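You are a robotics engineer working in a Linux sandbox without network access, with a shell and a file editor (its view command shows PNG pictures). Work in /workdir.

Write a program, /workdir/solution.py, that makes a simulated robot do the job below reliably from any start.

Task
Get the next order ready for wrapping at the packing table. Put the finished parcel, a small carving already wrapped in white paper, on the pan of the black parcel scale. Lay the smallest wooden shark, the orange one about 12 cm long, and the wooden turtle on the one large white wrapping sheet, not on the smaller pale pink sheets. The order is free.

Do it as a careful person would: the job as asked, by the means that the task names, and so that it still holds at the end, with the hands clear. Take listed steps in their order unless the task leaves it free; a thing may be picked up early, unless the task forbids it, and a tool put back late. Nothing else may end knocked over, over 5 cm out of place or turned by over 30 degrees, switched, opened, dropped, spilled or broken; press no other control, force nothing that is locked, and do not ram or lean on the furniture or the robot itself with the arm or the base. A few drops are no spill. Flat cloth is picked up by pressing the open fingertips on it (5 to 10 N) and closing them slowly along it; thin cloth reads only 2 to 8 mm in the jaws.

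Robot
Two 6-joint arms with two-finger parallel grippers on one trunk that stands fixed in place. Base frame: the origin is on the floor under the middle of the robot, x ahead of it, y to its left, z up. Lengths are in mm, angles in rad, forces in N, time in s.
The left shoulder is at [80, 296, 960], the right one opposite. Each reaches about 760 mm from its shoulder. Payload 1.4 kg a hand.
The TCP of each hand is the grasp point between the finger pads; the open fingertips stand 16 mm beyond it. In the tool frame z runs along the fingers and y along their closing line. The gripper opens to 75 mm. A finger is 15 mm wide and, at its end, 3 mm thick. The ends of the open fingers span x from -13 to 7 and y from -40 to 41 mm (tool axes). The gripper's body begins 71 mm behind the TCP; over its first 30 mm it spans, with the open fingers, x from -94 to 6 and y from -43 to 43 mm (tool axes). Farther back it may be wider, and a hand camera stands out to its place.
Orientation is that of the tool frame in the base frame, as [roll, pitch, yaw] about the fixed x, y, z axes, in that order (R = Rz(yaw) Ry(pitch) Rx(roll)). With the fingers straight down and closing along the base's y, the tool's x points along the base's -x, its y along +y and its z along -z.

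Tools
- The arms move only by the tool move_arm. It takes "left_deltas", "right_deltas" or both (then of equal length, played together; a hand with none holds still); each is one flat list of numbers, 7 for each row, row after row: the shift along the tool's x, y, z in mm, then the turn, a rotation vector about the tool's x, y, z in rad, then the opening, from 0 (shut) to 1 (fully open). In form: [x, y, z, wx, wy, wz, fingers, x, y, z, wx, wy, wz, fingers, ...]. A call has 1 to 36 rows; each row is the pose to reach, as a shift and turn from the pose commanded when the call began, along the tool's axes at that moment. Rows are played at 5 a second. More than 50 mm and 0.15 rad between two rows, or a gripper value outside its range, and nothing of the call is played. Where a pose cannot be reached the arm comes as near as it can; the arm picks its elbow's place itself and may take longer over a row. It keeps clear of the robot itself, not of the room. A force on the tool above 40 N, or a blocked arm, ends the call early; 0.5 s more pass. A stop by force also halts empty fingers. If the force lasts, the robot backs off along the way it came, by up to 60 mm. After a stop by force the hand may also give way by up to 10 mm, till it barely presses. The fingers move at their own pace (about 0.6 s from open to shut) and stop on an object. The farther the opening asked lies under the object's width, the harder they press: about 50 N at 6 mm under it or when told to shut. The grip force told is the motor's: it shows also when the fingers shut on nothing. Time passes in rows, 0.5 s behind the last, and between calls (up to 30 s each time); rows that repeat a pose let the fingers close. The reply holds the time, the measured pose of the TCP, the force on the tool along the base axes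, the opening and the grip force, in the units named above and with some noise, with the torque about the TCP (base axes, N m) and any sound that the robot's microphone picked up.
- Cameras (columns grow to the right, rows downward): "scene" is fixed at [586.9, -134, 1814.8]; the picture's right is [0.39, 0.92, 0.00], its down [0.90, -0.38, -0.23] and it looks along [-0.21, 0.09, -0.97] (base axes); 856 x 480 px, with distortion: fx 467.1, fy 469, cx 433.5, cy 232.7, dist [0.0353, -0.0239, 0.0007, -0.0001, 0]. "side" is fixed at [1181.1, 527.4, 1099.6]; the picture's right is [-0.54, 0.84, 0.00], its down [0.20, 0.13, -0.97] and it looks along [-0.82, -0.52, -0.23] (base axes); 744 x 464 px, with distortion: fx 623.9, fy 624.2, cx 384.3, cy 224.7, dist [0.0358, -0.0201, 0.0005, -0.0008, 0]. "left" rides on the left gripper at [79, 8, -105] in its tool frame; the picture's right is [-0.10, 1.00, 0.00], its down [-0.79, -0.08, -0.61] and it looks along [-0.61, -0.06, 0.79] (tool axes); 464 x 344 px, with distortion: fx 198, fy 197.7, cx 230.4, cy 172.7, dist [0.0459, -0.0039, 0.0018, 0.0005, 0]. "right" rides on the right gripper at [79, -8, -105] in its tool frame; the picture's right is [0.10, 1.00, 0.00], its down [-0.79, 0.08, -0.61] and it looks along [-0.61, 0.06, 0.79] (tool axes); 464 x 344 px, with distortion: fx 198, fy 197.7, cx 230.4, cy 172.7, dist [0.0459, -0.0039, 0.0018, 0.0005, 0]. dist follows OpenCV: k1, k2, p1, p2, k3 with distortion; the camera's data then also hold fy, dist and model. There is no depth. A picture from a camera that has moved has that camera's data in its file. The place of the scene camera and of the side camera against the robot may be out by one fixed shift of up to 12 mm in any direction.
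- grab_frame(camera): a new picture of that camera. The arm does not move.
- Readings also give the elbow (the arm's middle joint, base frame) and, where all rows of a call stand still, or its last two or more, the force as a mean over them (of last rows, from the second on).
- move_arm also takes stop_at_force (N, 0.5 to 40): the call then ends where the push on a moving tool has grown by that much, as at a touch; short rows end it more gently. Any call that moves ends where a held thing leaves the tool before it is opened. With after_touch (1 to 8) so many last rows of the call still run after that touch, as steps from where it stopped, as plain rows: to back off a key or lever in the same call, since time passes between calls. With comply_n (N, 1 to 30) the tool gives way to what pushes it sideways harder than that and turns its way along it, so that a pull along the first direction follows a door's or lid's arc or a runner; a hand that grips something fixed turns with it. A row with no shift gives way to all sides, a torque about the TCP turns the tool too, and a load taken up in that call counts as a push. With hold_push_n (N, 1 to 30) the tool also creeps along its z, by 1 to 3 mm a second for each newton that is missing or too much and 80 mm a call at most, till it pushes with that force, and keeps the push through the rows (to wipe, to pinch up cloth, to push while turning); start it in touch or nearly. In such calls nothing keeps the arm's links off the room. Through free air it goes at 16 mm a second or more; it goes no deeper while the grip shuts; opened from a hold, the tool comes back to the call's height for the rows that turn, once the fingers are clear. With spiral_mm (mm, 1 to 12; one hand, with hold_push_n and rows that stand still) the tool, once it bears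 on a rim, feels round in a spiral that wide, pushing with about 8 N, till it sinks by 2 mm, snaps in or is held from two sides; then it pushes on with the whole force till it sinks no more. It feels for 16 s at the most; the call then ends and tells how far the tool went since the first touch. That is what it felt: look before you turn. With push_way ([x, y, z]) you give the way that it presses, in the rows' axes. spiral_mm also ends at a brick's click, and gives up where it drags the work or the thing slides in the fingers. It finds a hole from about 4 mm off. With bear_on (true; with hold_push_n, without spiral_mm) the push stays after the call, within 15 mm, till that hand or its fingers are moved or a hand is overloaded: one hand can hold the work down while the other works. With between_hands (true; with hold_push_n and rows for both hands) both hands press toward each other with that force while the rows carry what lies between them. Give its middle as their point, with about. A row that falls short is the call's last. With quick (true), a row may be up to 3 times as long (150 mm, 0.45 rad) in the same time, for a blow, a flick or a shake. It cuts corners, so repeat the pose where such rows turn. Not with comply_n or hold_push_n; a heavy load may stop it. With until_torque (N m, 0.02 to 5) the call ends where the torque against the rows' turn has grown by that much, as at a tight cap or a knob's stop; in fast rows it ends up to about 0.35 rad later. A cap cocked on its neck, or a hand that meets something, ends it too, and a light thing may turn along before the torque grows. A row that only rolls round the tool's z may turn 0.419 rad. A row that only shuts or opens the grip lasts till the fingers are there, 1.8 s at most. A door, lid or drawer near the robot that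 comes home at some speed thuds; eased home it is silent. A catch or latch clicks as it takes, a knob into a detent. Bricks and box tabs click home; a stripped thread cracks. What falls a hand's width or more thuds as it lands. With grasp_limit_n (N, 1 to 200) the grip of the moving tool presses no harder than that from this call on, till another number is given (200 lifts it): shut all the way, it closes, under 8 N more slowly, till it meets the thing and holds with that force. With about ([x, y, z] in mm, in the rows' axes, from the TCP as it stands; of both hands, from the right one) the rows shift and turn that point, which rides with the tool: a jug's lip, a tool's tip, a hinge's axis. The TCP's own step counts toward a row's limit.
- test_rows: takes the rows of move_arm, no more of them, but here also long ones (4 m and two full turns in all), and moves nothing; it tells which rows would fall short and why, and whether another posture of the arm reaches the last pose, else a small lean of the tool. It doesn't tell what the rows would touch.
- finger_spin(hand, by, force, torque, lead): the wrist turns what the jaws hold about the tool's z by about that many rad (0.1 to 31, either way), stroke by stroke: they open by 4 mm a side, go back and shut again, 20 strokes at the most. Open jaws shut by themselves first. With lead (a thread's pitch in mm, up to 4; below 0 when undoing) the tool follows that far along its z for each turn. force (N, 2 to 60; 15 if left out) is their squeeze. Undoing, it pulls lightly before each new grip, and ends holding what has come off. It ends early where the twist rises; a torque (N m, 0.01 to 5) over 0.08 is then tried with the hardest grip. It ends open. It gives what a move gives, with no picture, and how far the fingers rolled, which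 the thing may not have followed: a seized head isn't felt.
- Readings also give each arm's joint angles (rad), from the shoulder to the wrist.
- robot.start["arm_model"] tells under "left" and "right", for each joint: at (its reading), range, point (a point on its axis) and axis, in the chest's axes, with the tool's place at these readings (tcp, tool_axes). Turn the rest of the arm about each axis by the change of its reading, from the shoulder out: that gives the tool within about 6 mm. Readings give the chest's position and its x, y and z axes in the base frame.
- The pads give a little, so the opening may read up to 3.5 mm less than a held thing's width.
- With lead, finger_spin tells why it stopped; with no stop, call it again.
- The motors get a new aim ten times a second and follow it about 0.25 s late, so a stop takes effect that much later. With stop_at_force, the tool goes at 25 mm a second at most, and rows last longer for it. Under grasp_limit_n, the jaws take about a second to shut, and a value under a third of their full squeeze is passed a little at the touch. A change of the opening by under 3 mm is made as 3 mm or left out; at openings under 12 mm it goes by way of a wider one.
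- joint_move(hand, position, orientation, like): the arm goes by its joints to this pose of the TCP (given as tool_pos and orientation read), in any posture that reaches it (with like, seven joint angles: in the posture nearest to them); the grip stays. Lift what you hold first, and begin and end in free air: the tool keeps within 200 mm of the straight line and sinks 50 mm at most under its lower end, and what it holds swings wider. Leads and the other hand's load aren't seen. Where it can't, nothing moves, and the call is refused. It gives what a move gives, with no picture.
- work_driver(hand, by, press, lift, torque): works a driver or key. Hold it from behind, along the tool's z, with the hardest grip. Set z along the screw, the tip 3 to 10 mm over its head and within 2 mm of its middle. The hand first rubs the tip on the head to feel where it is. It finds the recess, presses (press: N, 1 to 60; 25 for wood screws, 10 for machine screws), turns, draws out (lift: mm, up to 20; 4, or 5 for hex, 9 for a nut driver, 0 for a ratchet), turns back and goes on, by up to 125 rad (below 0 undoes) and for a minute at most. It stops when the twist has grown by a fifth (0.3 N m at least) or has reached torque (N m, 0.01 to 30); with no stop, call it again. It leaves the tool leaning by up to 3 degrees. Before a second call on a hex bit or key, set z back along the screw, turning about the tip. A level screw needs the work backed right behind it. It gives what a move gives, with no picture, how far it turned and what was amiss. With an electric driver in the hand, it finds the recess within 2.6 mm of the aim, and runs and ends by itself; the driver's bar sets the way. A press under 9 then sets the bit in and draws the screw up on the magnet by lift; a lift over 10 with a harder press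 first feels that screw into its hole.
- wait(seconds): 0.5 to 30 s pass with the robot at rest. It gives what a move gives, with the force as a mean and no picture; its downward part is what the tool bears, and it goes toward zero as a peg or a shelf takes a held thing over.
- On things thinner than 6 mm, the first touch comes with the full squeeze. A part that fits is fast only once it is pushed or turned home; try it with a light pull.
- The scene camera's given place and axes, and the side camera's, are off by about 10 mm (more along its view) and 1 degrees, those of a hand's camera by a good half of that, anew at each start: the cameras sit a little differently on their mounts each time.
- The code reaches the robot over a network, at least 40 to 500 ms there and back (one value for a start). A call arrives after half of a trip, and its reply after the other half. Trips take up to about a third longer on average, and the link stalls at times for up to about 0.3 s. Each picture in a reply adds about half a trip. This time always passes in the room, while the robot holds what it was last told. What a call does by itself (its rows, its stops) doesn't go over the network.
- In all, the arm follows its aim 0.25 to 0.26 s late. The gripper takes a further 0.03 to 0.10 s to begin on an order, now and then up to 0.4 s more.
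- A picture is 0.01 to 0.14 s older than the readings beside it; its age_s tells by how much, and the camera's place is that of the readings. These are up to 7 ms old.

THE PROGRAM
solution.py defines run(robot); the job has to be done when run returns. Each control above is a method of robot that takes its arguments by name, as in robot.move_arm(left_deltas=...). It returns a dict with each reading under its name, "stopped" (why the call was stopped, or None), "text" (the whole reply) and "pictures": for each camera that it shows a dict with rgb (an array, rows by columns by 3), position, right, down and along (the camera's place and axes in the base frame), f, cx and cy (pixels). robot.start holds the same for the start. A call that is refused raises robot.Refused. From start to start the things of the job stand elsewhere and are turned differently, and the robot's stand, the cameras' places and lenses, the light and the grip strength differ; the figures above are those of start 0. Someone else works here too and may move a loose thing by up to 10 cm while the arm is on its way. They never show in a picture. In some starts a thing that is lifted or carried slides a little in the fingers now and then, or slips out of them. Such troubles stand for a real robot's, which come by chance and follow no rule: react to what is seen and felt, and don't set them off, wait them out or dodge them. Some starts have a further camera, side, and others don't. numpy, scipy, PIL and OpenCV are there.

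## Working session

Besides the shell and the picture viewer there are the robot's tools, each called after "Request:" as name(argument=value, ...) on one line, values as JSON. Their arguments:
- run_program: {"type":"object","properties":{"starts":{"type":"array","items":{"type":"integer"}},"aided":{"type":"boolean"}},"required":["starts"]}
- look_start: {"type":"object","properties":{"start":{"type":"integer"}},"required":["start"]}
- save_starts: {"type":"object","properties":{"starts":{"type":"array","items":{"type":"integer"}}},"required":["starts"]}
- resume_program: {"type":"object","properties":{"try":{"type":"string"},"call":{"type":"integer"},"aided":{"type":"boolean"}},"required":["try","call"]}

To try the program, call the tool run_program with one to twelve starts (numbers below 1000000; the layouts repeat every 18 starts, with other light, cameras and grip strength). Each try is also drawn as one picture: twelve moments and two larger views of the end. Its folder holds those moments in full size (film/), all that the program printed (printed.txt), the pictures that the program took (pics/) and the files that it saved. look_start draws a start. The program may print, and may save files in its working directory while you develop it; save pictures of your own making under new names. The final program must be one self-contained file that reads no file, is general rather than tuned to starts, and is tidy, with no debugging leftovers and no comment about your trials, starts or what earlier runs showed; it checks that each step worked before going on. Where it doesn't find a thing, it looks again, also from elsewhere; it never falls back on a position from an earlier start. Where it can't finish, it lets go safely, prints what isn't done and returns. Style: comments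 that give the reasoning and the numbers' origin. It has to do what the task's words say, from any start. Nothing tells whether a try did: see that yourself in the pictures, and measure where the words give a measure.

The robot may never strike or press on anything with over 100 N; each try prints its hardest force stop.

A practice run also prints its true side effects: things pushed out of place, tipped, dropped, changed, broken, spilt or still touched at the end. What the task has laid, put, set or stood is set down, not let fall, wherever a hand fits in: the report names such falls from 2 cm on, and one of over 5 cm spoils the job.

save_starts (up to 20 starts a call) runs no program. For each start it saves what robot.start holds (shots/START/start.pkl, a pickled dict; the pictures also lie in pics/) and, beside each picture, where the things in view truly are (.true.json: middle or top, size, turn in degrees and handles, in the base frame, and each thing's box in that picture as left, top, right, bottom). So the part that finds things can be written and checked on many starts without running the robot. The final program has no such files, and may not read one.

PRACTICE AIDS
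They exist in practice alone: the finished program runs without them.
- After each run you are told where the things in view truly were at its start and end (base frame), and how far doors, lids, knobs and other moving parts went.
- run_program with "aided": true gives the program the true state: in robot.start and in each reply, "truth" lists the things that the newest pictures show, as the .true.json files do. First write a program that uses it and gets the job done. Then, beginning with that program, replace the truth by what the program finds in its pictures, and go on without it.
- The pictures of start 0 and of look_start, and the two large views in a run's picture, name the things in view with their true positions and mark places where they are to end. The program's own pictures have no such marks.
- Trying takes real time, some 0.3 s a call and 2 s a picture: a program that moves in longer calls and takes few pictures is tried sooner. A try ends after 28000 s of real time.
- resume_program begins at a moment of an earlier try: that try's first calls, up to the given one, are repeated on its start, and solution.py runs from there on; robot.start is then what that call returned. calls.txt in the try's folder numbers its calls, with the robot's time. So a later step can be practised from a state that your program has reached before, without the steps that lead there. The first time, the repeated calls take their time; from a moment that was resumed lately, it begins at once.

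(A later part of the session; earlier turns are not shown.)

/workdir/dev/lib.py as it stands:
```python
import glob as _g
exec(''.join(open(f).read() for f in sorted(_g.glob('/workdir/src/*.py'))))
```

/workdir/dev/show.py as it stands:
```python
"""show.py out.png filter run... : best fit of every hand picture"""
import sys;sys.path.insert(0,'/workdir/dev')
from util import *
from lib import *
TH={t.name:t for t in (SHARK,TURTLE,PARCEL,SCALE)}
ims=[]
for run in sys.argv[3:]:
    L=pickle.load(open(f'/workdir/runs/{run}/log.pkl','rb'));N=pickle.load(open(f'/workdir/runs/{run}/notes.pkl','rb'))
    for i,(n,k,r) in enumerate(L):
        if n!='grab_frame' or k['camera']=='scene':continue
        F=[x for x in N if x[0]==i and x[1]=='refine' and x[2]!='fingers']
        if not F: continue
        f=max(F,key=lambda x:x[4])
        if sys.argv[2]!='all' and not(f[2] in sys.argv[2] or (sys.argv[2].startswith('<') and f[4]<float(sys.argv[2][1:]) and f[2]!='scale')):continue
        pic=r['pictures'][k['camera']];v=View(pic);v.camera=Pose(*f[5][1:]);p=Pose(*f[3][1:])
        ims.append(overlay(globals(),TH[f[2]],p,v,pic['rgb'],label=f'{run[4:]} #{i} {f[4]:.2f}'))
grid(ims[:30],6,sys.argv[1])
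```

View /workdir/dev/a.png

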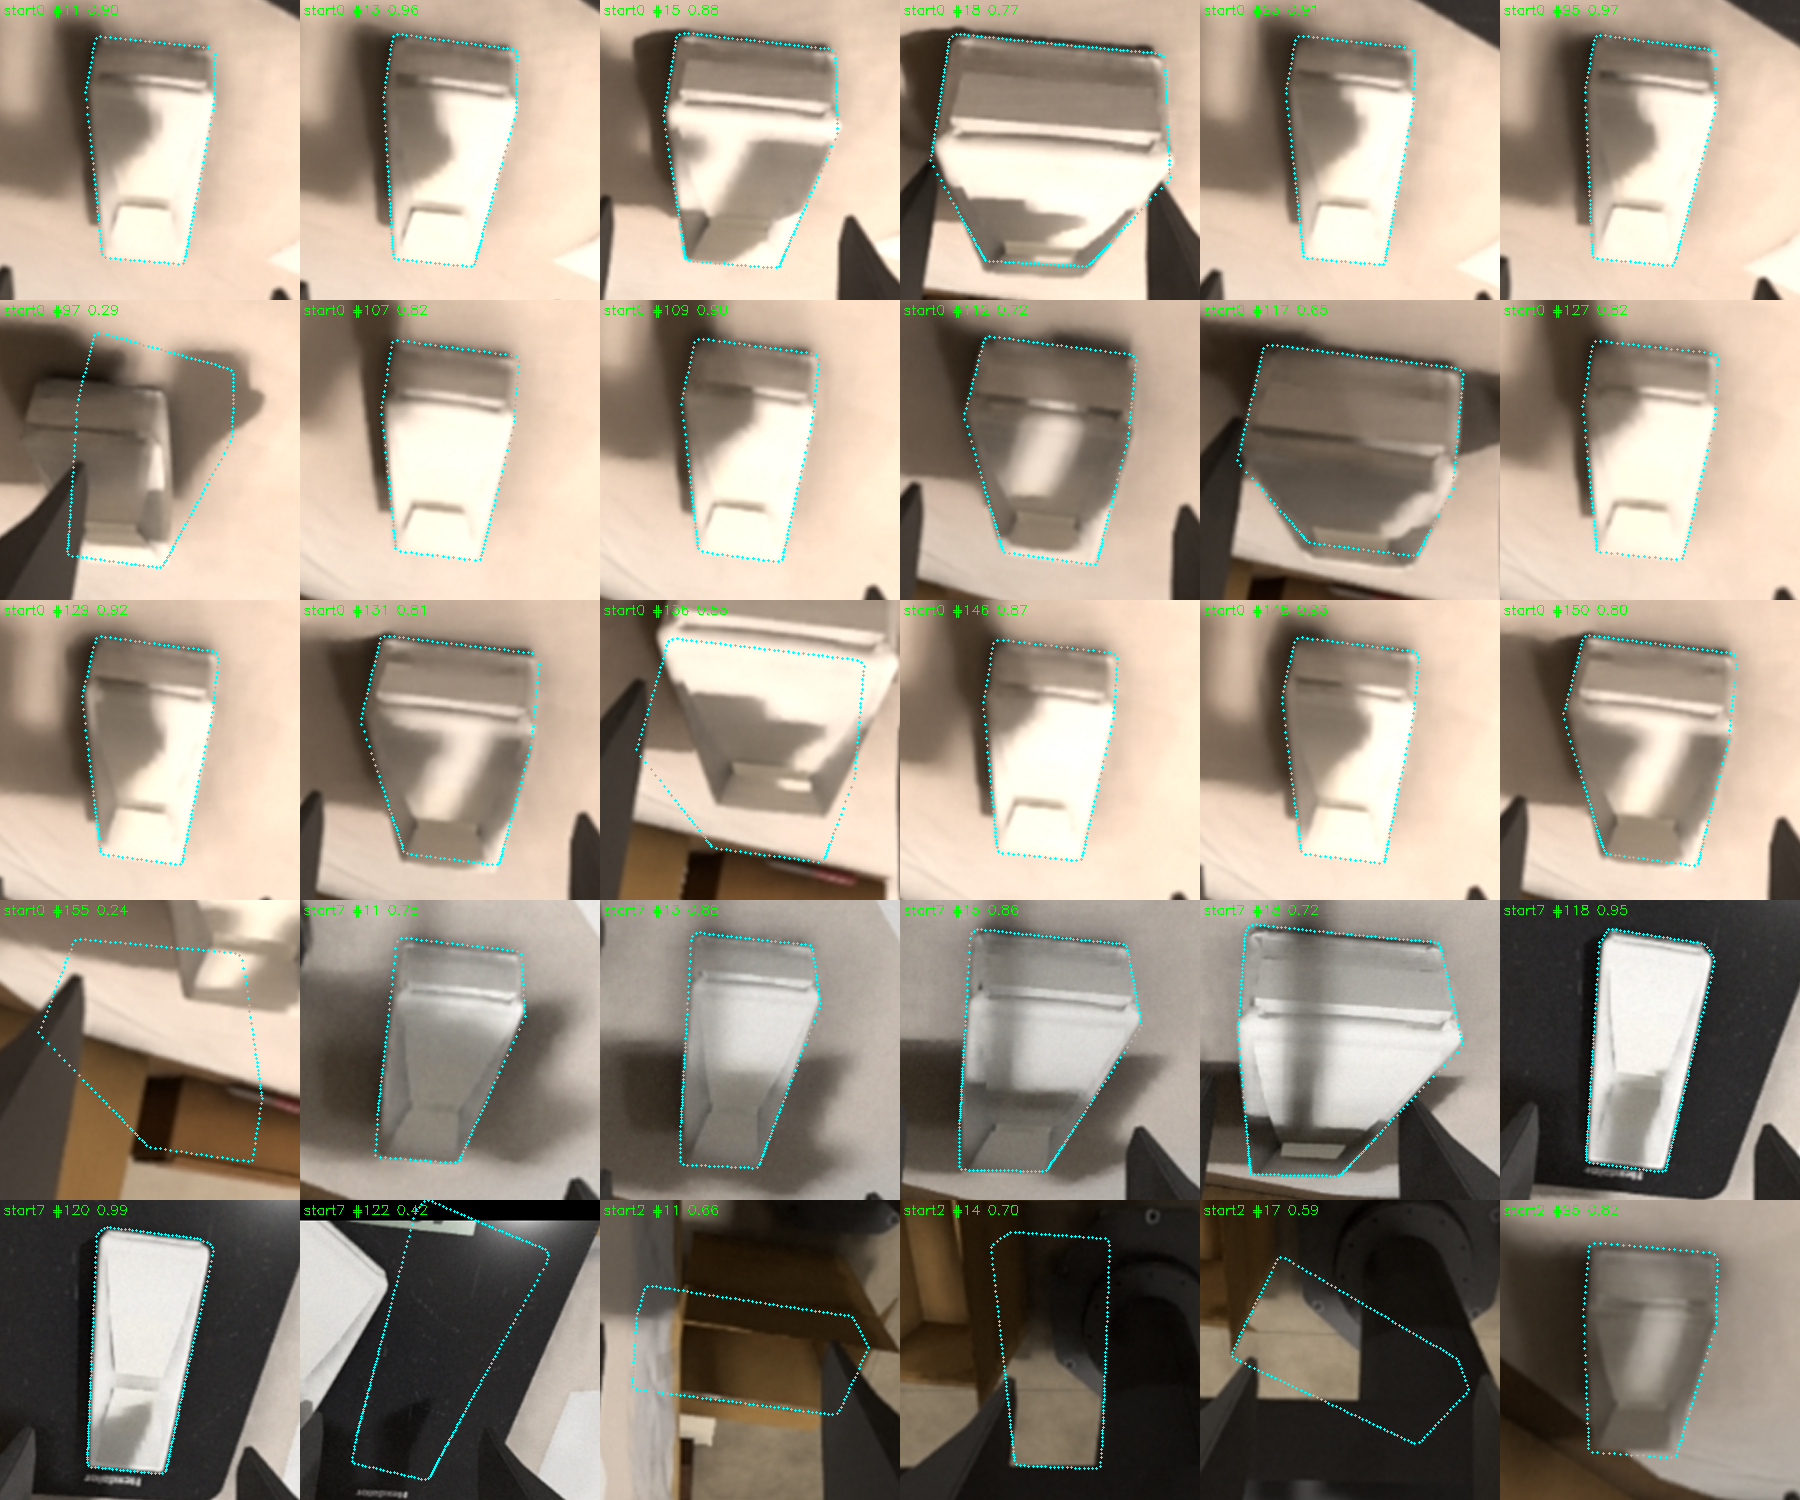

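```bash
cd /workdir; python dev/tell.py 007_start0 sight,calls 18 23 | cut -c1-190; grep -h -i -m3 "left the tool" runs/007_start0/calls.txt | cut -c1-300; python dev/tell.py 007_start0 sight,grip 90 160 | grep -v "grip l"| cut -c1-190;  python dev/tell.py 007_start0 calls 150 155 | cut -c1-190; python dev/tell.py 007_start7 survey,sight 40 200 | grep -v "sight [st][hu]" | cut -c1-250 | head -9; python dev/tell.py 007_start2 survey 0 20; python dev/show.py dev/a.png scale 007_start0 007_start7 007_start2 007_start9
```

```text
18 sight parcel exp [ 641.1 -261.   736.4] -157.6 seen [ 642.3 -260.1  736.2] -157.9 0.77 slant [-0.8  7.9] 0.58 true [634.0, -265.0] 22.0
19 28.0 r set_fingers<take<put_in_place 6 [ 638.8 -262.5  762.5] F [-3.4 -0.3  1. ] w 49.6  
20 31.0 r move<settle<carry 7 [ 634.6 -262.3  800.7] F [ 2.6 -0.9  0.2] w 33.6 stopped in row 7 (right hand): the held thing left the tool; the commanded pose is now the measured one 
21 32.4 r set_fingers<let_go<recover 3 [ 634.2 -263.1  798.4] F [-2.7 -0.2 -0.2] w 58.8  
22 34.3 r move<settle<let_go 7 [ 593.1 -279.4  855.1] F [ 0.   0.7 -0.7] w 58.8  
23 35.3 r set_fingers<let_go<recover 1 [ 592.6 -279.9  855.1] F [ 1.   0.2 -1.9] w 75.0  
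90 sight scale exp [ 421.5 -316.1  750. ] -1.5 seen [ 421.4 -299.1  744.7] 0.1 0.90 slant [-0.8  2.9] 0.54 true [430.0, -300.0] -90.0
90 grip r parcel 1.5 [  5.7  -0.   24.2 180.   25.    0. ]
93 sight parcel exp [ 614.8 -266.7  750. ] -158.4 seen [ 631.  -262.8  738.5] -157.3 0.91 slant [-0.4  4.7] 0.57 true [626.0, -264.0] 23.0
93 grip r parcel 2.0 [ 15.7  -0.   24.2 180.   25.    0. ]
95 sight parcel exp [ 631.  -262.8  738.5] -157.3 seen [ 632.6 -263.1  737.5] -157.5 0.97 slant [0.1 5. ] 0.57 true [626.0, -264.0] 23.0
97 sight parcel exp [ 632.6 -263.1  737.5] -157.5 seen None 0.29 slant [0.1 5. ] 0.6 true [672.0, -293.0] 22.0
104 sight scale exp [ 421.4 -299.1  750. ] -1.5 seen [ 420.  -298.8  744.2] 0.1 0.86 slant [-1.2  2.5] 0.55 true [430.0, -300.0] -90.0
104 grip r parcel 3.2 [  8.3  -0.   23.8 180.   35.    0. ]
107 sight parcel exp [ 659.9 -296.8  750. ] -158.5 seen [ 678.5 -290.4  736.3] -157.0 0.82 slant [0.5 5.2] 0.59 true [672.0, -293.0] 22.0
107 grip r parcel 7.7 [ 28.9  -1.6  27.4 180.   30.   -5. ]
109 sight parcel exp [ 678.5 -290.4  736.3] -157.0 seen [ 679.6 -288.6  735.1] -156.8 0.90 slant [0.4 4.9] 0.58 true [672.0, -293.0] 22.0
112 sight parcel exp [ 679.6 -288.6  735.1] -156.8 seen [ 683.1 -288.3  734.5] -156.5 0.72 slant [1.  4.8] 0.58 true [672.0, -293.0] 22.0
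117 sight parcel exp [ 683.1 -288.3  734.5] -156.5 seen None 0.65 slant [1.  4.8] 0.6 true [672.0, -293.0] 22.0
124 sight scale exp [ 420.1 -298.8  750. ] -1.5 seen [ 420.1 -299.3  744.5] 0.1 0.86 slant [-1.1  2.6] 0.54 true [430.0, -300.0] -90.0
124 grip r parcel 2.7 [ 17.   -0.   24.1 180.   30.    0. ]
127 sight parcel exp [ 654.5 -294.5  750. ] -165.1 seen [ 673.7 -288.6  738.1] -163.8 0.82 slant [0.1 5.7] 0.58 true [666.0, -290.0] 16.0
127 grip r parcel 6.4 [ 18.9  -1.6  27.4 180.   30.   -5. ]
129 sight parcel exp [ 673.7 -288.6  738.1] -163.8 seen [ 673.9 -288.2  736.6] -163.3 0.92 slant [0.6 5.4] 0.57 true [666.0, -290.0] 16.0
131 sight parcel exp [ 673.9 -288.2  736.6] -163.3 seen [ 678.5 -286.2  736.8] -163.0 0.81 slant [0.3 7.7] 0.58 true [666.0, -290.0] 16.0
136 sight parcel exp [ 678.5 -286.2  736.8] -163.0 seen None 0.55 slant [0.3 7.7] 0.6 true [666.0, -290.0] 16.0
143 sight scale exp [ 420.  -299.3  750. ] -1.5 seen [ 420.4 -300.   744.2] 0.2 0.83 slant [-0.8  3.1] 0.54 true [430.0, -300.0] -90.0
143 grip r parcel 2.8 [ 17.   -0.   24.1 180.   30.    0. ]
146 sight parcel exp [ 655.5 -295.1  750. ] -165.3 seen [ 671.8 -290.1  738.5] -163.5 0.87 slant [0.6 5.7] 0.58 true [666.0, -290.0] 16.0
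146 grip r parcel 5.7 [ 18.9  -1.6  27.4 180.   30.   -5. ]
148 sight parcel exp [ 671.8 -290.1  738.5] -163.5 seen [ 673.3 -287.5  736.5] -163.1 0.93 slant [0.2 5.6] 0.57 true [666.0, -290.0] 16.0
150 sight parcel exp [ 673.3 -287.5  736.5] -163.1 seen [ 676.8 -286.6  736.5] -162.8 0.80 slant [0.5 7.4] 0.57 true [666.0, -290.0] 16.0
155 sight parcel exp [ 676.8 -286.6  736.5] -162.8 seen None 0.24 slant [0.5 7.4] 0.58 true [666.0, -290.0] 16.0
151 232.9 r move<take<put_in_place 6 [ 642.1 -292.9  763.4] F [ 1.5 -0.1 -0.4] w 75.0  REACH
152 233.7 r move<settle<take 3 [ 637.  -292.6  747.2] F [ 4.9 -0.8 -4.1] w 75.0  REACH
153 234.4 r move<settle<take 3 [ 662.6 -292.3  789.5] F [-4.6 -1.9  2.6] w 75.0  REACH
154 235.2 r move<settle<take 3 [ 647.3 -291.4  759.4] F [ 3.9  0.2 -2. ] w 75.0  REACH
44 survey [('scale', [410.0, -295.0, 750.0], np.float64(-0.9)), ('parcel', [403.0, -286.0, 767.0], np.float64(179.1)), ('shark', [397.0, 333.0, 750.0], np.float64(-151.4)), ('turtle', [526.0, 533.0, 750.0], np.float64(42.5))] [10.  11.9  0. ]
78 survey [('scale', [410.0, -295.0, 750.0], np.float64(-0.9)), ('parcel', [403.0, -286.0, 767.0], np.float64(179.0)), ('shark', [450.0, -28.0, 750.0], np.float64(134.9)), ('turtle', [526.0, 532.0, 750.0], np.float64(42.5))] [10.  11.9  0. ]
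112 survey [('scale', [410.0, -295.0, 750.0], np.float64(-0.9)), ('parcel', [403.0, -286.0, 767.0], np.float64(179.0)), ('shark', [450.0, -28.0, 750.0], np.float64(135.0)), ('turtle', [441.0, 112.0, 750.0], np.float64(-58.0))] [10.  11.9  0. ]
115 sight scale exp [ 410.2 -294.7  750. ] -0.9 seen [ 419.8 -298.6  744.1] -2.0 0.85 slant [0.4 1.4] 0.44 true [430.0, -300.0] -90.0
118 sight parcel exp [ 412.6 -289.8  767. ] 179.0 seen [ 425.6 -294.9  765.1] 177.0 0.95 slant [2.1 1.8] 0.39 true [431.0, -292.0] 179.0
120 sight parcel exp [ 425.6 -294.9  765.1] 177.0 seen [ 425.2 -295.7  766.3] 177.1 0.99 slant [3.3 1.9] 0.4 true [431.0, -292.0] 179.0
122 sight parcel exp [ 425.2 -295.7  766.3] 177.1 seen None 0.42 slant [3.3 1.9] 0.36 true [411.0, -356.0] 149.0
145 survey [('shark', [459.0, -32.0, 750.0], np.float64(135.0)), ('turtle', [451.0, 108.0, 750.0], np.float64(-58.0))] [19.6  8.   0. ]
165 survey [('parcel', [645.0, 625.0, 750.0], np.float64(0.4)), ('shark', [459.0, -32.0, 750.0], np.float64(134.9)), ('turtle', [451.0, 108.0, 750.0], np.float64(-58.1))] [19.6  8.   0. ]
5 survey [('scale', [397.0, -306.0, 750.0], np.float64(0.2)), ('parcel', [306.0, -18.0, 750.0], np.float64(-91.4)), ('shark', [410.0, 334.0, 750.0], np.float64(120.3)), ('turtle', [375.0, 469.0, 750.0], np.float64(-168.1))] [0. 0. 0.]
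```

View /workdir/dev/a.png

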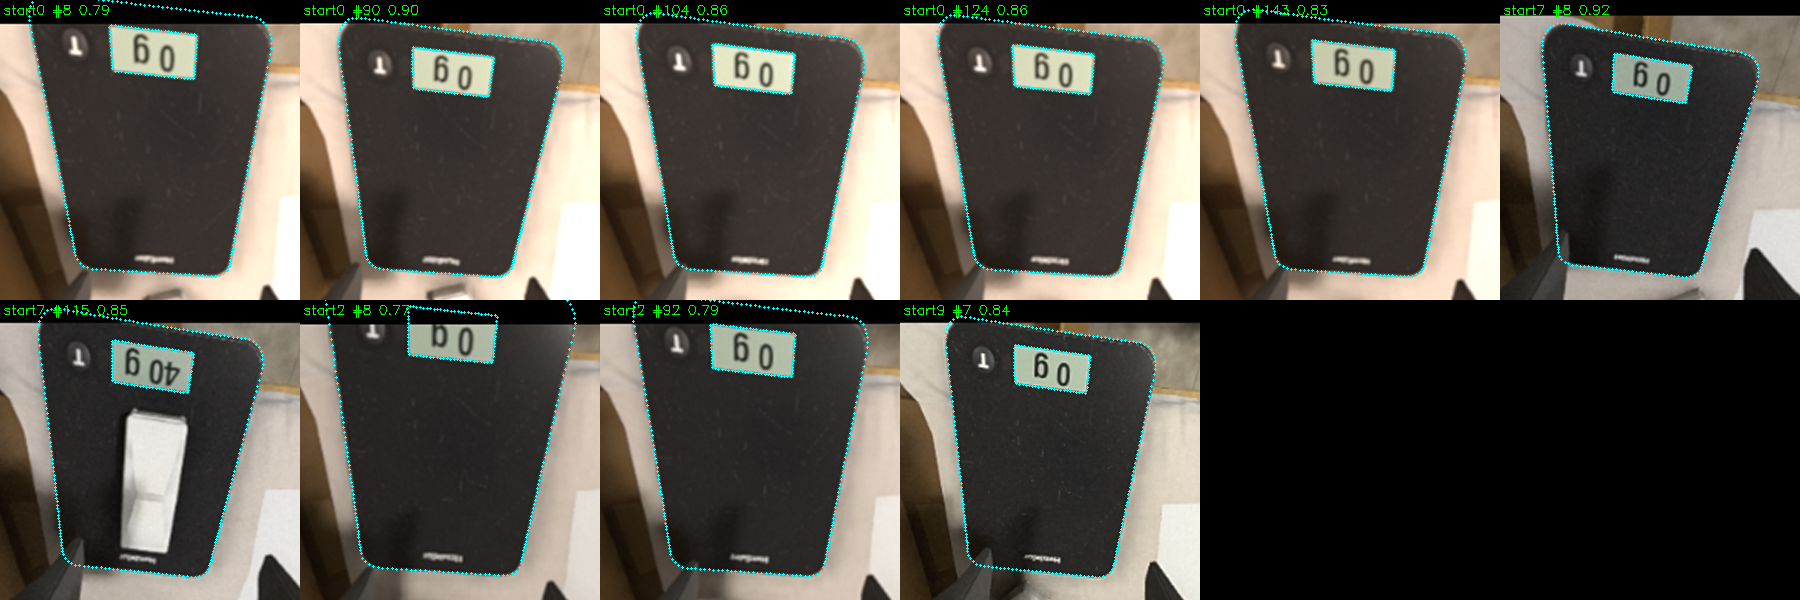

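```bash
cd /workdir; cat build.sh; ls src dev runs; cat src/10_head.py src/15_things.py src/20_view.py
```

```text
#!/bin/bash
cd /workdir
if [ "$1" = dev ]; then cat src/*.py dev/devwrap.py > solution.py; else cat src/*.py > solution.py; fi
python -c "import ast;ast.parse(open('/workdir/solution.py').read())" && wc -l solution.py
dev:
a.png
b.png
ba.py
camfit.py
devwrap.py
fing.py
kin_test.py
lib.py
logmont.py
m0.png
m1.png
m2.png
mont.py
replay.py
shapes0.py
shark.pkl
shark.png
shark.txt
show.py
summ.py
t1.py
t10.py
t11.py
t12.py
t13.py
t14.py
t15.py
t2.py
t3.py
t4.py
t5.py
t6.py
t7.py
t8.py
t9.py
tagmont.py
tags.py
tell.py
turtle.pkl
turtle.png
turtle.txt
util.py
views.pkl
x1.py
x2.py
x_base.py
x_plan.py

runs:
002_start0
003_start0
003_start13
003_start5
006_start0
006_start2
006_start9
007_start0
007_start2
007_start7
007_start9

src:
10_head.py
15_things.py
20_view.py
30_fit.py
40_table.py
50_arm.py
60_plan.py
70_job.py
"""Gets an order ready at the packing table.

The parcel goes on the pan of the scale (right hand); the small shark and the
turtle go on the white sheet (left hand).  The scene camera says roughly where
things are.  It and the arm's readings are both off by a centimetre or more, so
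each grip is aimed with the hand's own camera, by fitting the thing's outline.
After every step the table is looked at again, and whatever is not in its place
is taken up anew.  Lengths are in mm, angles in rad, all in the base frame.
"""
from dataclasses import dataclass
from itertools import product

import cv2
import numpy as np
from scipy import ndimage
from scipy.spatial.transform import Rotation

TABLE_Z = 750.0                   # the table's top; each grip feels for it again
UP = np.array([0.0, 0.0, 1.0])
DEG = np.pi / 180


def turn(vector):
    """The rotation matrix of a rotation vector."""
    return Rotation.from_rotvec(vector).as_matrix()


def turn_of(matrix):
    """The rotation vector of a rotation matrix."""
    return Rotation.from_matrix(matrix).as_rotvec()


def unit(vectors):
    return vectors / np.maximum(np.linalg.norm(vectors, axis=-1, keepdims=True), 1e-9)


def wrap(angle, period=2 * np.pi):
    return (angle + period / 2) % period - period / 2


@dataclass
class Pose:
    """A place and the three axes there (as columns)."""
    at: np.ndarray
    axes: np.ndarray

    @staticmethod
    def lying(x, y, yaw, z=TABLE_Z):
        return Pose(np.array([x, y, z], float), turn(yaw * UP))

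    @property
    def yaw(self):
        return np.arctan2(self.axes[1, 0], self.axes[0, 0])

    def place(self, points):
        """Points given in this frame, in the base frame."""
        return np.asarray(points, float) @ self.axes.T + self.at

    def local(self, points):
        """Points given in the base frame, in this frame."""
        return (np.asarray(points, float) - self.at) @ self.axes

    def __matmul__(self, other):
        """A pose given in this frame, in the base frame."""
        return Pose(self.place(other.at), self.axes @ other.axes)

    def inverse(self):
        return Pose(-self.at @ self.axes, self.axes.T)

    def shifted(self, by):
        return Pose(self.at + by, self.axes)




# ---------------------------------------------------------------- the things

@dataclass(eq=False)
class Thing:
    """A shape as it lies, x along its length and z up from what it lies on, and how to take it.

    Each part is the hull of some ellipsoids, given as x, y, z and three radii.
    The measures are taken from pictures of the things.
    """
    name: str
    parts: list
    measure: str                  # the colour measure of View in which it stands out
    contrast: float               # the least step of that measure that makes a clear edge
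    least_share: float = 0.65     # of its outline that must lie on edges for it to count as seen
    windows: list = ()            # parts within the outline that stand out the other way round
    width: float = 0.0            # across it, where it is gripped
    opening: float = 1.0          # of the fingers as they come down round it
    grip_at: tuple = (0.0,)       # places along it that the fingers can take, the best first
    tip_height: float = 4.0       # of the fingertips over what it lies on

    def __post_init__(self):
        balls = np.concatenate(self.parts)
        self.radius = (np.hypot(balls[:, 0], balls[:, 1]) + balls[:, 3:5].min(axis=1)).max()
        self.height = (balls[:, 2] + balls[:, 5]).max()
        # Its footprint: the point that stands out farthest in each of 16 directions.
        angles = np.linspace(0, 2 * np.pi, 16, endpoint=False)
        ways = np.c_[np.cos(angles), np.sin(angles), 0 * angles]
        points = (balls[:, None, :3] * [1, 1, 0] + balls[:, None, 3:] * ways).reshape(-1, 3)
        self.footprint = points[(points @ ways.T).argmax(axis=0)]


def limb(*balls):
    """The parts between each of these ellipsoids and the next."""
    return [np.array(pair) for pair in zip(balls, balls[1:])]


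def both_sides(parts):
    return [np.multiply(part, [1, side, 1, 1, 1, 1]) for part in parts for side in (1, -1)]


def box(xs, width, zs, corner):
    """A box with rounded upright edges, from and to these x and z."""
    half = width / 2 - corner
    return [np.array([[x, y, z, corner, corner, 0.5] for x, y, z in
                      product((xs[0] + corner, xs[1] - corner), (-half, half), (zs[0] + 0.5, zs[1] - 0.5))])]


# The shark is taken behind its fins; the turtle across its shell, between the flippers.
SHARK = Thing("shark", [
    *limb([39.6, -2.2, 12.1, 9.7, 6.5, 5.7], [23.4, -0.9, 11.1, 16.6, 11.1, 8.7],
          [-6.6, 0.1, 10.4, 18, 9.7, 8.9], [-42.2, -1.3, 12, 8.8, 3.8, 3.5]),
    *limb([16.7, -5.9, 23.6, 3.5, 3.3, 0.8], [15.4, -8.3, 37.3, 0.8, 1.1, 0.8]),
    *limb([26.7, 8.7, 10.5, 9.3, 3.5, 2.4], [15.3, 27.5, 2.3, 0.7, 2.3, 1.9]),
    *limb([-54.4, -1.5, 24.9, 0.7, 1.7, 0.8], [-46.8, -0.1, 13.8, 3.2, 3.1, 6], [-53.4, 1.5, 1.2, 0.8, 0.9, 0.8]),
], "wood", 0.15, width=22, opening=0.7, grip_at=(-2,))
TURTLE = Thing("turtle", [
    np.array([[0, 0, 9.8, 29.4, 22.4, 10.9]]),
    *limb([25.4, 0, 7.7, 4.4, 5, 3.4], [38.6, 0, 11.2, 5.7, 5.8, 4.6]),
    *both_sides(limb([20.1, 17.8, 5.7, 5.4, 5.9, 3.2], [21.7, 31.8, 3.4, 5, 3.4, 3.3], [11.1, 42, 0, 1.4, 0.8, 0.7])),
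    *both_sides(limb([-22.3, 14.4, 5.6, 6.8, 5.7, 2.3], [-31.4, 21, 2.7, 6.4, 1.1, 1.9])),
], "wood", 0.15, width=46, opening=0.92, grip_at=(-2,))
PARCEL = Thing("parcel", box((-59, 59), 49, (0, 30), 3), "paper", 0.02, width=50, grip_at=(0, -10, 10, -20, 20), tip_height=7)
SCALE = Thing("scale", box((-110, 110), 170, (0, 17), 17), "black", 0.15, least_share=0.55,
              windows=box((-98, -73), 61, (16, 17), 1))
PAN = np.array([17.0, 0.0, 17.0])            # the pan's middle on the scale, whose display is at -x
ORDER = (PARCEL, SHARK, TURTLE)

# One finger in the tool's frame, fully open, as the hand's camera sees it.
FINGER = [np.array([[*corner, 0.3, 0.3, 0.3] for corner in part]) for part in (
    [(6.5, 38, 16), (6.5, 40.1, 16), (-5.2, 38, 15.4), (6.5, 45, -11), (-56, 38, -55)],
    [(6.5, 45, -11), (6.5, 58.6, -42.5), (-56, 38, -55)],
    [(6.5, 58.6, -42.5), (6.5, 62.1, -55), (-56, 38, -55)])]
FINGERS = Thing("fingers", both_sides(FINGER), "dark", 0.3)


# ---------------------------------------------------------------- pictures

class View:
    """A picture, the camera's place, and the colour measures used on it.

    Ratios of the colours change little with light and shade.  The cloth is
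    pinkish: white paper is less red than it, and the wood far redder.
    """

    def __init__(self, picture):
        axes = np.stack([picture["right"], picture["down"], picture["along"]], axis=1)
        self.camera = Pose(np.array(picture["position"], float), turn(turn_of(axes)))
        self.focal = np.array([picture["f"], picture.get("fy", picture["f"])], float)
        self.centre = np.array([picture["cx"], picture["cy"]], float)
        self.dist = np.array(picture.get("dist", np.zeros(5)), float)
        # The 4 keeps the grain of dark pixels out of the ratios.
        rgb = cv2.GaussianBlur(picture["rgb"].astype(np.float32), (0, 0), 0.8) + 4
        red, green, _ = cv2.split(np.log(rgb))
        self.red = red - green
        self.light = green - np.percentile(green, 90)      # about 0 on the lit cloth
        # For finding edges: differences over the brightness round about, which
        # a blurred edge crosses half way just where it truly lies.
        around = cv2.GaussianBlur(rgb[..., 1], (0, 0), 6)
        self.wood = (rgb[..., 0] - 1.1 * rgb[..., 1]) / around
        self.dark = -rgb[..., 1] / around
        self.black = -np.exp(self.light)
        # Shade reddens things a little.  Black is as colourless as paper, but darker than any shade.
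        self.paper = np.interp(self.light, [-2.5, -1.2, 0], [-0.3, 0.07, 0]) - self.red
        self.clear = np.zeros_like(green)                  # 1 where the room can be seen
        self.clear[2:-2, 2:-2] = 1

    def flat(self, points):
        """Points as a pinhole camera of focal length 1 sees them."""
        local = self.camera.local(points)
        return local[..., :2] / np.maximum(local[..., 2:], 1.0)

    def project(self, points):
        flat = self.flat(points)
        x, y = flat[..., 0], flat[..., 1]
        r2 = np.minimum(x * x + y * y, 3.0)                # the lens model folds back far outside the picture
        k1, k2, p1, p2, k3 = self.dist
        gain = 1 + r2 * (k1 + r2 * (k2 + r2 * k3))
        bent = np.stack([x * gain + 2 * p1 * x * y + p2 * (r2 + 2 * x * x),
                         y * gain + 2 * p2 * x * y + p1 * (r2 + 2 * y * y)], axis=-1)
        return bent * self.focal + self.centre

    def on_level(self, flat, z):
        """Where the rays through these points of the pinhole picture meet the height z."""
        rays = np.c_[flat, np.ones(len(flat))] @ self.camera.axes.T
        return self.camera.at + rays * (z - self.camera.at[2]) / np.minimum(rays[:, 2:], -0.05)

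    def hide(self, points, margin):
        """Marks what lies behind the hull of these points as not seen."""
        hull = cv2.convexHull(self.project(points).clip(-5000, 5000).astype(np.int32))
        cv2.fillConvexPoly(self.clear, hull, 0)
        cv2.polylines(self.clear, [hull], True, 0, 2 * margin + 1)


def sample(image, pixels):
    """The picture's values at these pixels, 0 outside it."""
    return ndimage.map_coordinates(image, [pixels[..., 1], pixels[..., 0]], order=1)


def level_grid(xs, ys, z):
    return np.stack(np.meshgrid(xs, ys, [z], indexing="ij"), axis=-1)[:, :, 0]
```

```bash
cd /workdir; cat src/30_fit.py src/40_table.py
```

```text
# ---------------------------------------------------------------- fitting outlines

def rim(parts, pose, view, spacing):
    """Points of these parts that lie on their outline in this view, and the outward normals in the picture."""
    eye = pose.local(view.camera.at)
    angles = np.linspace(0, 2 * np.pi, 28, endpoint=False)[:, None, None]
    hulls, points, normals, owners = [], [], [], []
    for number, part in enumerate(parts):
        # Scaled to a unit ball, an ellipsoid's rim is the circle that the eye's tangents touch.
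        towards = unit((eye - part[:, :3]) / part[:, 3:])
        across = unit(np.cross(towards, [0.36, 0.48, 0.8]))
        rims = part[:, :3] + part[:, 3:] * (np.cos(angles) * across + np.sin(angles) * np.cross(towards, across))
        rims = rims.reshape(-1, 3)
        flat = view.flat(pose.place(rims)) * view.focal
        order = cv2.convexHull(flat.astype(np.float32), returnPoints=False)[:, 0]
        order = np.r_[order, order[0]]
        sides = np.diff(flat[order], axis=0)
        run = np.r_[0, np.cumsum(np.linalg.norm(sides, axis=1))]
        steps = np.linspace(0, run[-1], int(np.clip(run[-1] / spacing, 4, 200)), endpoint=False)
        outward = unit(sides[:, ::-1] * [1, -1])
        hulls.append((outward, (outward * flat[order[:-1]]).sum(axis=1)))
        points.append(np.stack([np.interp(steps, run, column) for column in rims[order].T], axis=1))
        normals.append(outward[np.searchsorted(run, steps, side="right") - 1])
        owners.append(np.full(len(steps), number))
    points, normals, owners = map(np.concatenate, (points, normals, owners))
    flat = view.flat(pose.place(points)) * view.focal
    free = np.ones(len(points), bool)
    for number, (outward, reach) in enumerate(hulls):
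        # Where two parts share a stretch of outline, the earlier one keeps it.
        free &= (flat @ outward.T - reach).max(axis=1) > np.where(owners > number, 0.3, -0.3)
    return points[free], normals[free]


def outline(thing, pose, view, spacing=3.0):
    """The rim of the thing and of its windows, with a point every so many pixels."""
    points, normals = rim(thing.parts, pose, view, spacing)
    if thing.windows:
        inner, inward = rim(thing.windows, pose, view, spacing)
        points, normals = np.r_[points, inner], np.r_[normals, -inward]
    return points, normals


def edges_near(thing, view, pixels, normals, reach):
    """How far along each normal the thing's edge lies (pixels), and how clear it is (0 to 1)."""
    offsets = np.arange(-reach - 1.5, reach + 1.6, 0.5)
    profile = sample(getattr(view, thing.measure), pixels[:, None] + offsets[:, None] * normals[:, None])
    step = (profile[:, :-6] - profile[:, 6:]) / thing.contrast      # inside less outside, 3 pixels apart
    offsets = offsets[3:-3]
    # A faint edge close by beats a strong one far off.
    best = (np.tanh(step / 2) * np.exp(-0.5 * (offsets / reach) ** 2)).argmax(axis=1)
    around = np.maximum(step, 0) ** 3 * (np.abs(offsets - offsets[best, None]) <= 1.5) + 1e-12
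    return (around @ offsets) / around.sum(axis=1), step[np.arange(len(best)), best].clip(0, 1)


def refine(thing, pose, view, expected, spreads):
    """Fits the outline to the picture, from a pose near the right one.

    The spreads tell how far the pose may be from the expected one: three along
    the base's axes, then three about the thing's own.
    Returns the pose and the share of its outline that lies on an edge; hidden
    stretches count 0.4, neither for nor against it.
    """
    swell, share = 0.0, 0.0       # blur makes an outline wider or narrower all round
    stiffness = np.r_[spreads, 0.5] ** -2.0
    for reach in (8, 6, 4, 3, 3, 2.5):
        local, normals = outline(thing, pose, view)
        points = pose.place(local)
        pixels = view.project(points)
        seen = (sample(view.clear, pixels + 2 * normals) > 0.99) & (sample(view.clear, pixels - 2 * normals) > 0.99)
        if seen.sum() < max(15, 0.4 * len(seen)):
            return pose, 0.0
        points, pixels, normals = points[seen], pixels[seen], normals[seen]
        miss, clearness = edges_near(thing, view, pixels + swell * normals, normals, reach)
        share = (np.sum(clearness * (np.abs(miss) < 1.5)) + 0.4 * np.sum(~seen)) / len(seen)
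        by_shift = np.stack([((view.project(points + axis) - pixels) * normals).sum(axis=1) for axis in np.eye(3)], axis=1)
        slopes = np.c_[by_shift, np.cross(points - pose.at, by_shift) @ pose.axes, np.ones(len(points))]
        wanted = np.r_[expected.at - pose.at, turn_of(pose.axes.T @ expected.axes), -swell]
        change = np.zeros(7)
        for _ in range(4):
            # Neighbouring points err alike, so each counts as good to 1.5 pixels only.
            weights = clearness / (1 + ((miss - slopes @ change) / (reach / 3)) ** 2) / 1.5 ** 2
            change = np.linalg.solve(slopes.T * weights @ slopes + np.diag(stiffness),
                                     slopes.T * weights @ miss + stiffness * wanted)
        pose = Pose(pose.at + change[:3], pose.axes @ turn(change[3:6]))
        swell += change[6]
    # A fit that has to strain the height or tilt has probably caught a wrong edge.
    return pose, share - 0.015 * np.sum(stiffness[:6] * wanted[:6] ** 2)


def search(thing, view, near, radius, yaws, count):
    """The level poses round a point whose outlines best follow edges in the picture, best first."""
    pitch, half = thing.radius / 20, 30           # cells of the plan view, and half a pattern in cells
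    level = near[2] + thing.height / 3
    steps = pitch * np.arange(-int(radius / pitch) - half, int(radius / pitch) + half + 1)
    pixels = view.project(level_grid(near[0] + steps, near[1] + steps, level))
    plan = cv2.GaussianBlur(sample(getattr(view, thing.measure), pixels), (0, 0), 1)
    slope = np.stack(np.gradient(plan), axis=-1) * -3 / thing.contrast
    seen = ndimage.minimum_filter(sample(view.clear, pixels), 5)
    outward = np.float32(unit(slope) * (np.tanh(np.linalg.norm(slope, axis=-1)) * seen)[..., None])
    scores = []
    for yaw in yaws:
        pose = Pose(near, turn(yaw * UP))
        points, normals = outline(thing, pose, view, pitch * view.focal[0] / np.linalg.norm(near - view.camera.at))
        flat = view.flat(pose.place(points))
        spots = view.on_level(flat, level)
        along = view.on_level(flat + 1e-3 * normals[:, ::-1] * [-1, 1], level) - spots
        cells = np.rint((spots - near)[:, :2] / pitch).clip(-half, half).astype(int) + half
        pattern = np.zeros((2 * half + 1, 2 * half + 1, 2), np.float32)
        np.add.at(pattern, tuple(cells.T), unit(along[:, 1::-1] * [-1, 1]) / len(cells))
        scores.append(cv2.matchTemplate(outward, pattern, cv2.TM_CCORR))
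    best_yaw, score = np.argmax(scores, axis=0), np.max(scores, axis=0)
    peaks = np.argwhere((score == ndimage.maximum_filter(score, 7)) & (score >= 0.6 * score.max()))
    peaks = peaks[np.argsort(-score[tuple(peaks.T)])[:count]]
    return [Pose(near + [steps[i + half], steps[j + half], 0], turn(yaws[best_yaw[i, j]] * UP)) for i, j in peaks]


def find(thing, view, near, radius, doubt, yaw=None):
    """The thing's pose within the radius of a point on what it lies on, or None.

    The doubt is how far the camera's height (mm) and tilt (rad) may be out.
    Without a yaw the thing may lie any way round.
    """
    spreads = [30, 30, doubt[0], doubt[1], doubt[1], 0.3]
    if yaw is None:
        # Head and tail are easily mistaken in the rough search, so both ways are tried.
        guesses = [(rough.at, thing.radius / 3, rough.yaw + flip) for flip in (0, np.pi)
                   for rough in search(thing, view, near, radius, np.arange(0, 360, 10) * DEG, 5)]
    else:
        guesses = [(near, radius, yaw)]
    best, best_share = None, thing.least_share
    for at, within, middle in guesses:
        for guess in search(thing, view, at, within, middle + np.arange(-12, 13, 4) * DEG, 3):
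            pose, share = refine(thing, guess, view, guess, spreads)
            if share > best_share:
                best, best_share = pose, share
    return best


# ---------------------------------------------------------------- the table

CELL = 3.0                                                  # about a pixel of the scene camera
XS, YS = np.arange(220, 1000, CELL), np.arange(-600, 750, CELL)      # a little more than the arms reach
MIDDLE = np.array([560.0, 75.0, TABLE_Z])
SCENE_DOUBT = (10, 0.02)          # the scene camera is out by about 10 mm and 1 degree
HAND_DOUBT = (8, 0.05)            # a hand by some mm and 2 to 6 degrees
HEAP_HEIGHT = 65.0                # of the big carvings that are not in the order
CARTON_HEIGHT = 275.0             # the big carton stands along the cloth's right edge,
CARTON_GAP = 38.0                 # this far from it


def largest_patch(mask, least_width):
    """The largest piece of the mask, without what is narrower than so many mm."""
    disc = cv2.getStructuringElement(cv2.MORPH_ELLIPSE, (int(least_width / CELL) | 1,) * 2)
    labels, _ = ndimage.label(cv2.morphologyEx(mask.astype(np.uint8), cv2.MORPH_OPEN, disc))
    return labels == 1 + np.bincount(labels.ravel(), minlength=2)[1:].argmax()


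def hull_of(cells):
    """The mask of the convex hull of these cells (row, column)."""
    mask = np.zeros((len(XS), len(YS)), np.uint8)
    if len(cells):
        cv2.fillConvexPoly(mask, cv2.convexHull(np.rint(cells[:, ::-1]).astype(np.int32)), 1)
    return mask > 0


def depth_in(mask):
    """For each cell, how far inside the mask it lies (mm); below 0 outside."""
    if not mask.any():
        return np.full(mask.shape, -1000.0)
    return CELL * (ndimage.distance_transform_edt(mask) - ndimage.distance_transform_edt(~mask))


class Table:
    """A plan of the table from one picture: the cloth, the sheet, the things and what is in the way.

    The plan is drawn where the camera puts things; `shift` leads from there to
    where the hands find them.
    """

    def __init__(self, view, shift, doubt):
        self.shift = np.zeros(3)
        pixels = view.project(level_grid(XS, YS, TABLE_Z))
        seen = sample(view.clear, pixels) > 0.99
        light, red = sample(view.light, pixels), cv2.GaussianBlur(sample(view.red, pixels), (0, 0), 1.5)
        # The floor, the cartons and the scale are all darker than the cloth by over a quarter.
        pale = seen & (light > np.percentile(light[seen], 80) - 0.3)
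        cloth_red = np.median(red[pale])
        cloth = largest_patch(pale & (red < cloth_red + 0.1), 20)
        self.top = depth_in(hull_of(np.argwhere(cloth)))
        self.sheet = self.white_sheet(cloth, 0.2 * light - red)
        self.poses = {}
        self.find_things(view, doubt)
        # Seen aslant, the top of the heap lies beside its foot, so both heights are drawn.
        high_red = sample(view.red, view.project(level_grid(XS, YS, TABLE_Z + HEAP_HEIGHT / 2)))
        heap = (np.maximum(red, high_red) > cloth_red + 0.2) & (self.top > 15)
        self.obstacles = {thing: self.obstacle(thing, pose) for thing, pose in self.poses.items()}
        for depth, _ in self.obstacles.values():
            heap &= depth < -25
        self.obstacles["heap"] = depth_in(ndimage.binary_opening(heap)), TABLE_Z + HEAP_HEIGHT
        self.obstacles["carton"] = depth_in(self.carton(cloth)), TABLE_Z + CARTON_HEIGHT
        self.shift = shift

    @staticmethod
    def white_sheet(cloth, whiteness):
        """The depth inside the largest white patch, or None.  The pink sheets are redder and smaller."""
        if not cloth.any():
            return None
        whiteness = cv2.GaussianBlur(whiteness, (0, 0), 2)
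        # The sheet covers between a sixth and a half of the cloth in view.
        white = cloth & (whiteness > np.percentile(whiteness[cloth], [45, 92]).mean())
        sheet = hull_of(np.argwhere(largest_patch(ndimage.binary_fill_holes(white), 70)))
        return depth_in(sheet) if 250 ** 2 < sheet.sum() * CELL ** 2 < 420 ** 2 else None      # it is 280 x 430

    @staticmethod
    def carton(cloth):
        rows = cloth.any(axis=1)
        if not rows.any():
            return cloth
        right_edge = np.percentile(YS[cloth[rows].argmax(axis=1)], 20)
        near_edge = np.percentile(XS[cloth[:, cloth.any(axis=0)].argmax(axis=0)], 30)
        return (XS[:, None] > near_edge + 30) & (YS < right_edge - CARTON_GAP)

    def find_things(self, view, doubt):
        """Looks on the table alone: beyond it lie other carvings, dark boxes and the white arms."""
        room = np.zeros(view.clear.shape, np.uint8)
        edge = view.project(level_grid(XS, YS, TABLE_Z)[self.top > -60])
        if len(edge):
            cv2.fillConvexPoly(room, cv2.convexHull(edge.clip(-5000, 5000).astype(np.int32)), 1)
        scale = find(SCALE, view, MIDDLE, 620, doubt)
        if scale is not None:
            self.poses[SCALE] = Pose.lying(*scale.at[:2], scale.yaw)
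            cv2.fillConvexPoly(room, cv2.convexHull(view.project(scale.place(SCALE.footprint)).astype(np.int32)), 1)
        view.clear *= room
        for thing in ORDER:
            pose = find(thing, view, MIDDLE, 620, doubt)
            if pose is not None and self.floor_at(pose.at) > TABLE_Z:
                pose = find(thing, view, np.r_[pose.at[:2], self.floor_at(pose.at)], 25, doubt, pose.yaw)
            if pose is not None:
                self.poses[thing] = Pose.lying(*pose.at[:2], pose.yaw, self.floor_at(pose.at))

    def cells(self, points):
        return (points[..., :2] - self.shift[:2] - [XS[0], YS[0]]) / CELL

    def read(self, plan, points):
        """A map's values under these points."""
        cells = self.cells(points)
        return ndimage.map_coordinates(plan, [cells[..., 0], cells[..., 1]], order=1, mode="nearest")

    def obstacle(self, thing, pose):
        return depth_in(hull_of(self.cells(pose.place(thing.footprint)))), pose.at[2] + thing.height

    def where(self, thing):
        return self.poses[thing].shifted(self.shift)

    def enter(self, thing, pose):
        """Notes where a hand has seen a thing."""
        self.poses[thing] = pose.shifted(-self.shift)
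        self.obstacles[thing] = self.obstacle(thing, pose)

    def floor_at(self, point):
        """The height on which a thing lies there."""
        on_scale = SCALE in self.poses and (np.abs(self.where(SCALE).local(point)[:2]) < SCALE.footprint.max(axis=0)[:2]).all()
        return TABLE_Z + SCALE.height * on_scale

    def gaps(self, points, radii, but):
        """The least gap between each set of balls and all that stands on the table, but for some things."""
        gaps = [np.maximum(-self.read(depth, points), points[..., 2] - top) - radii
                for key, (depth, top) in self.obstacles.items() if key not in but]
        return np.min(gaps, axis=(0, -1))

    def in_place(self, thing):
        if thing not in self.poses:
            return False
        pose = self.where(thing)
        if thing is PARCEL:       # the pan is 140 mm square and the parcel 120 long
            return SCALE in self.poses and np.linalg.norm(self.where(SCALE).local(pose.at)[:2] - PAN[:2]) < 22
        return self.sheet is not None and self.read(self.sheet, pose.place(thing.footprint)).min() > 0
```

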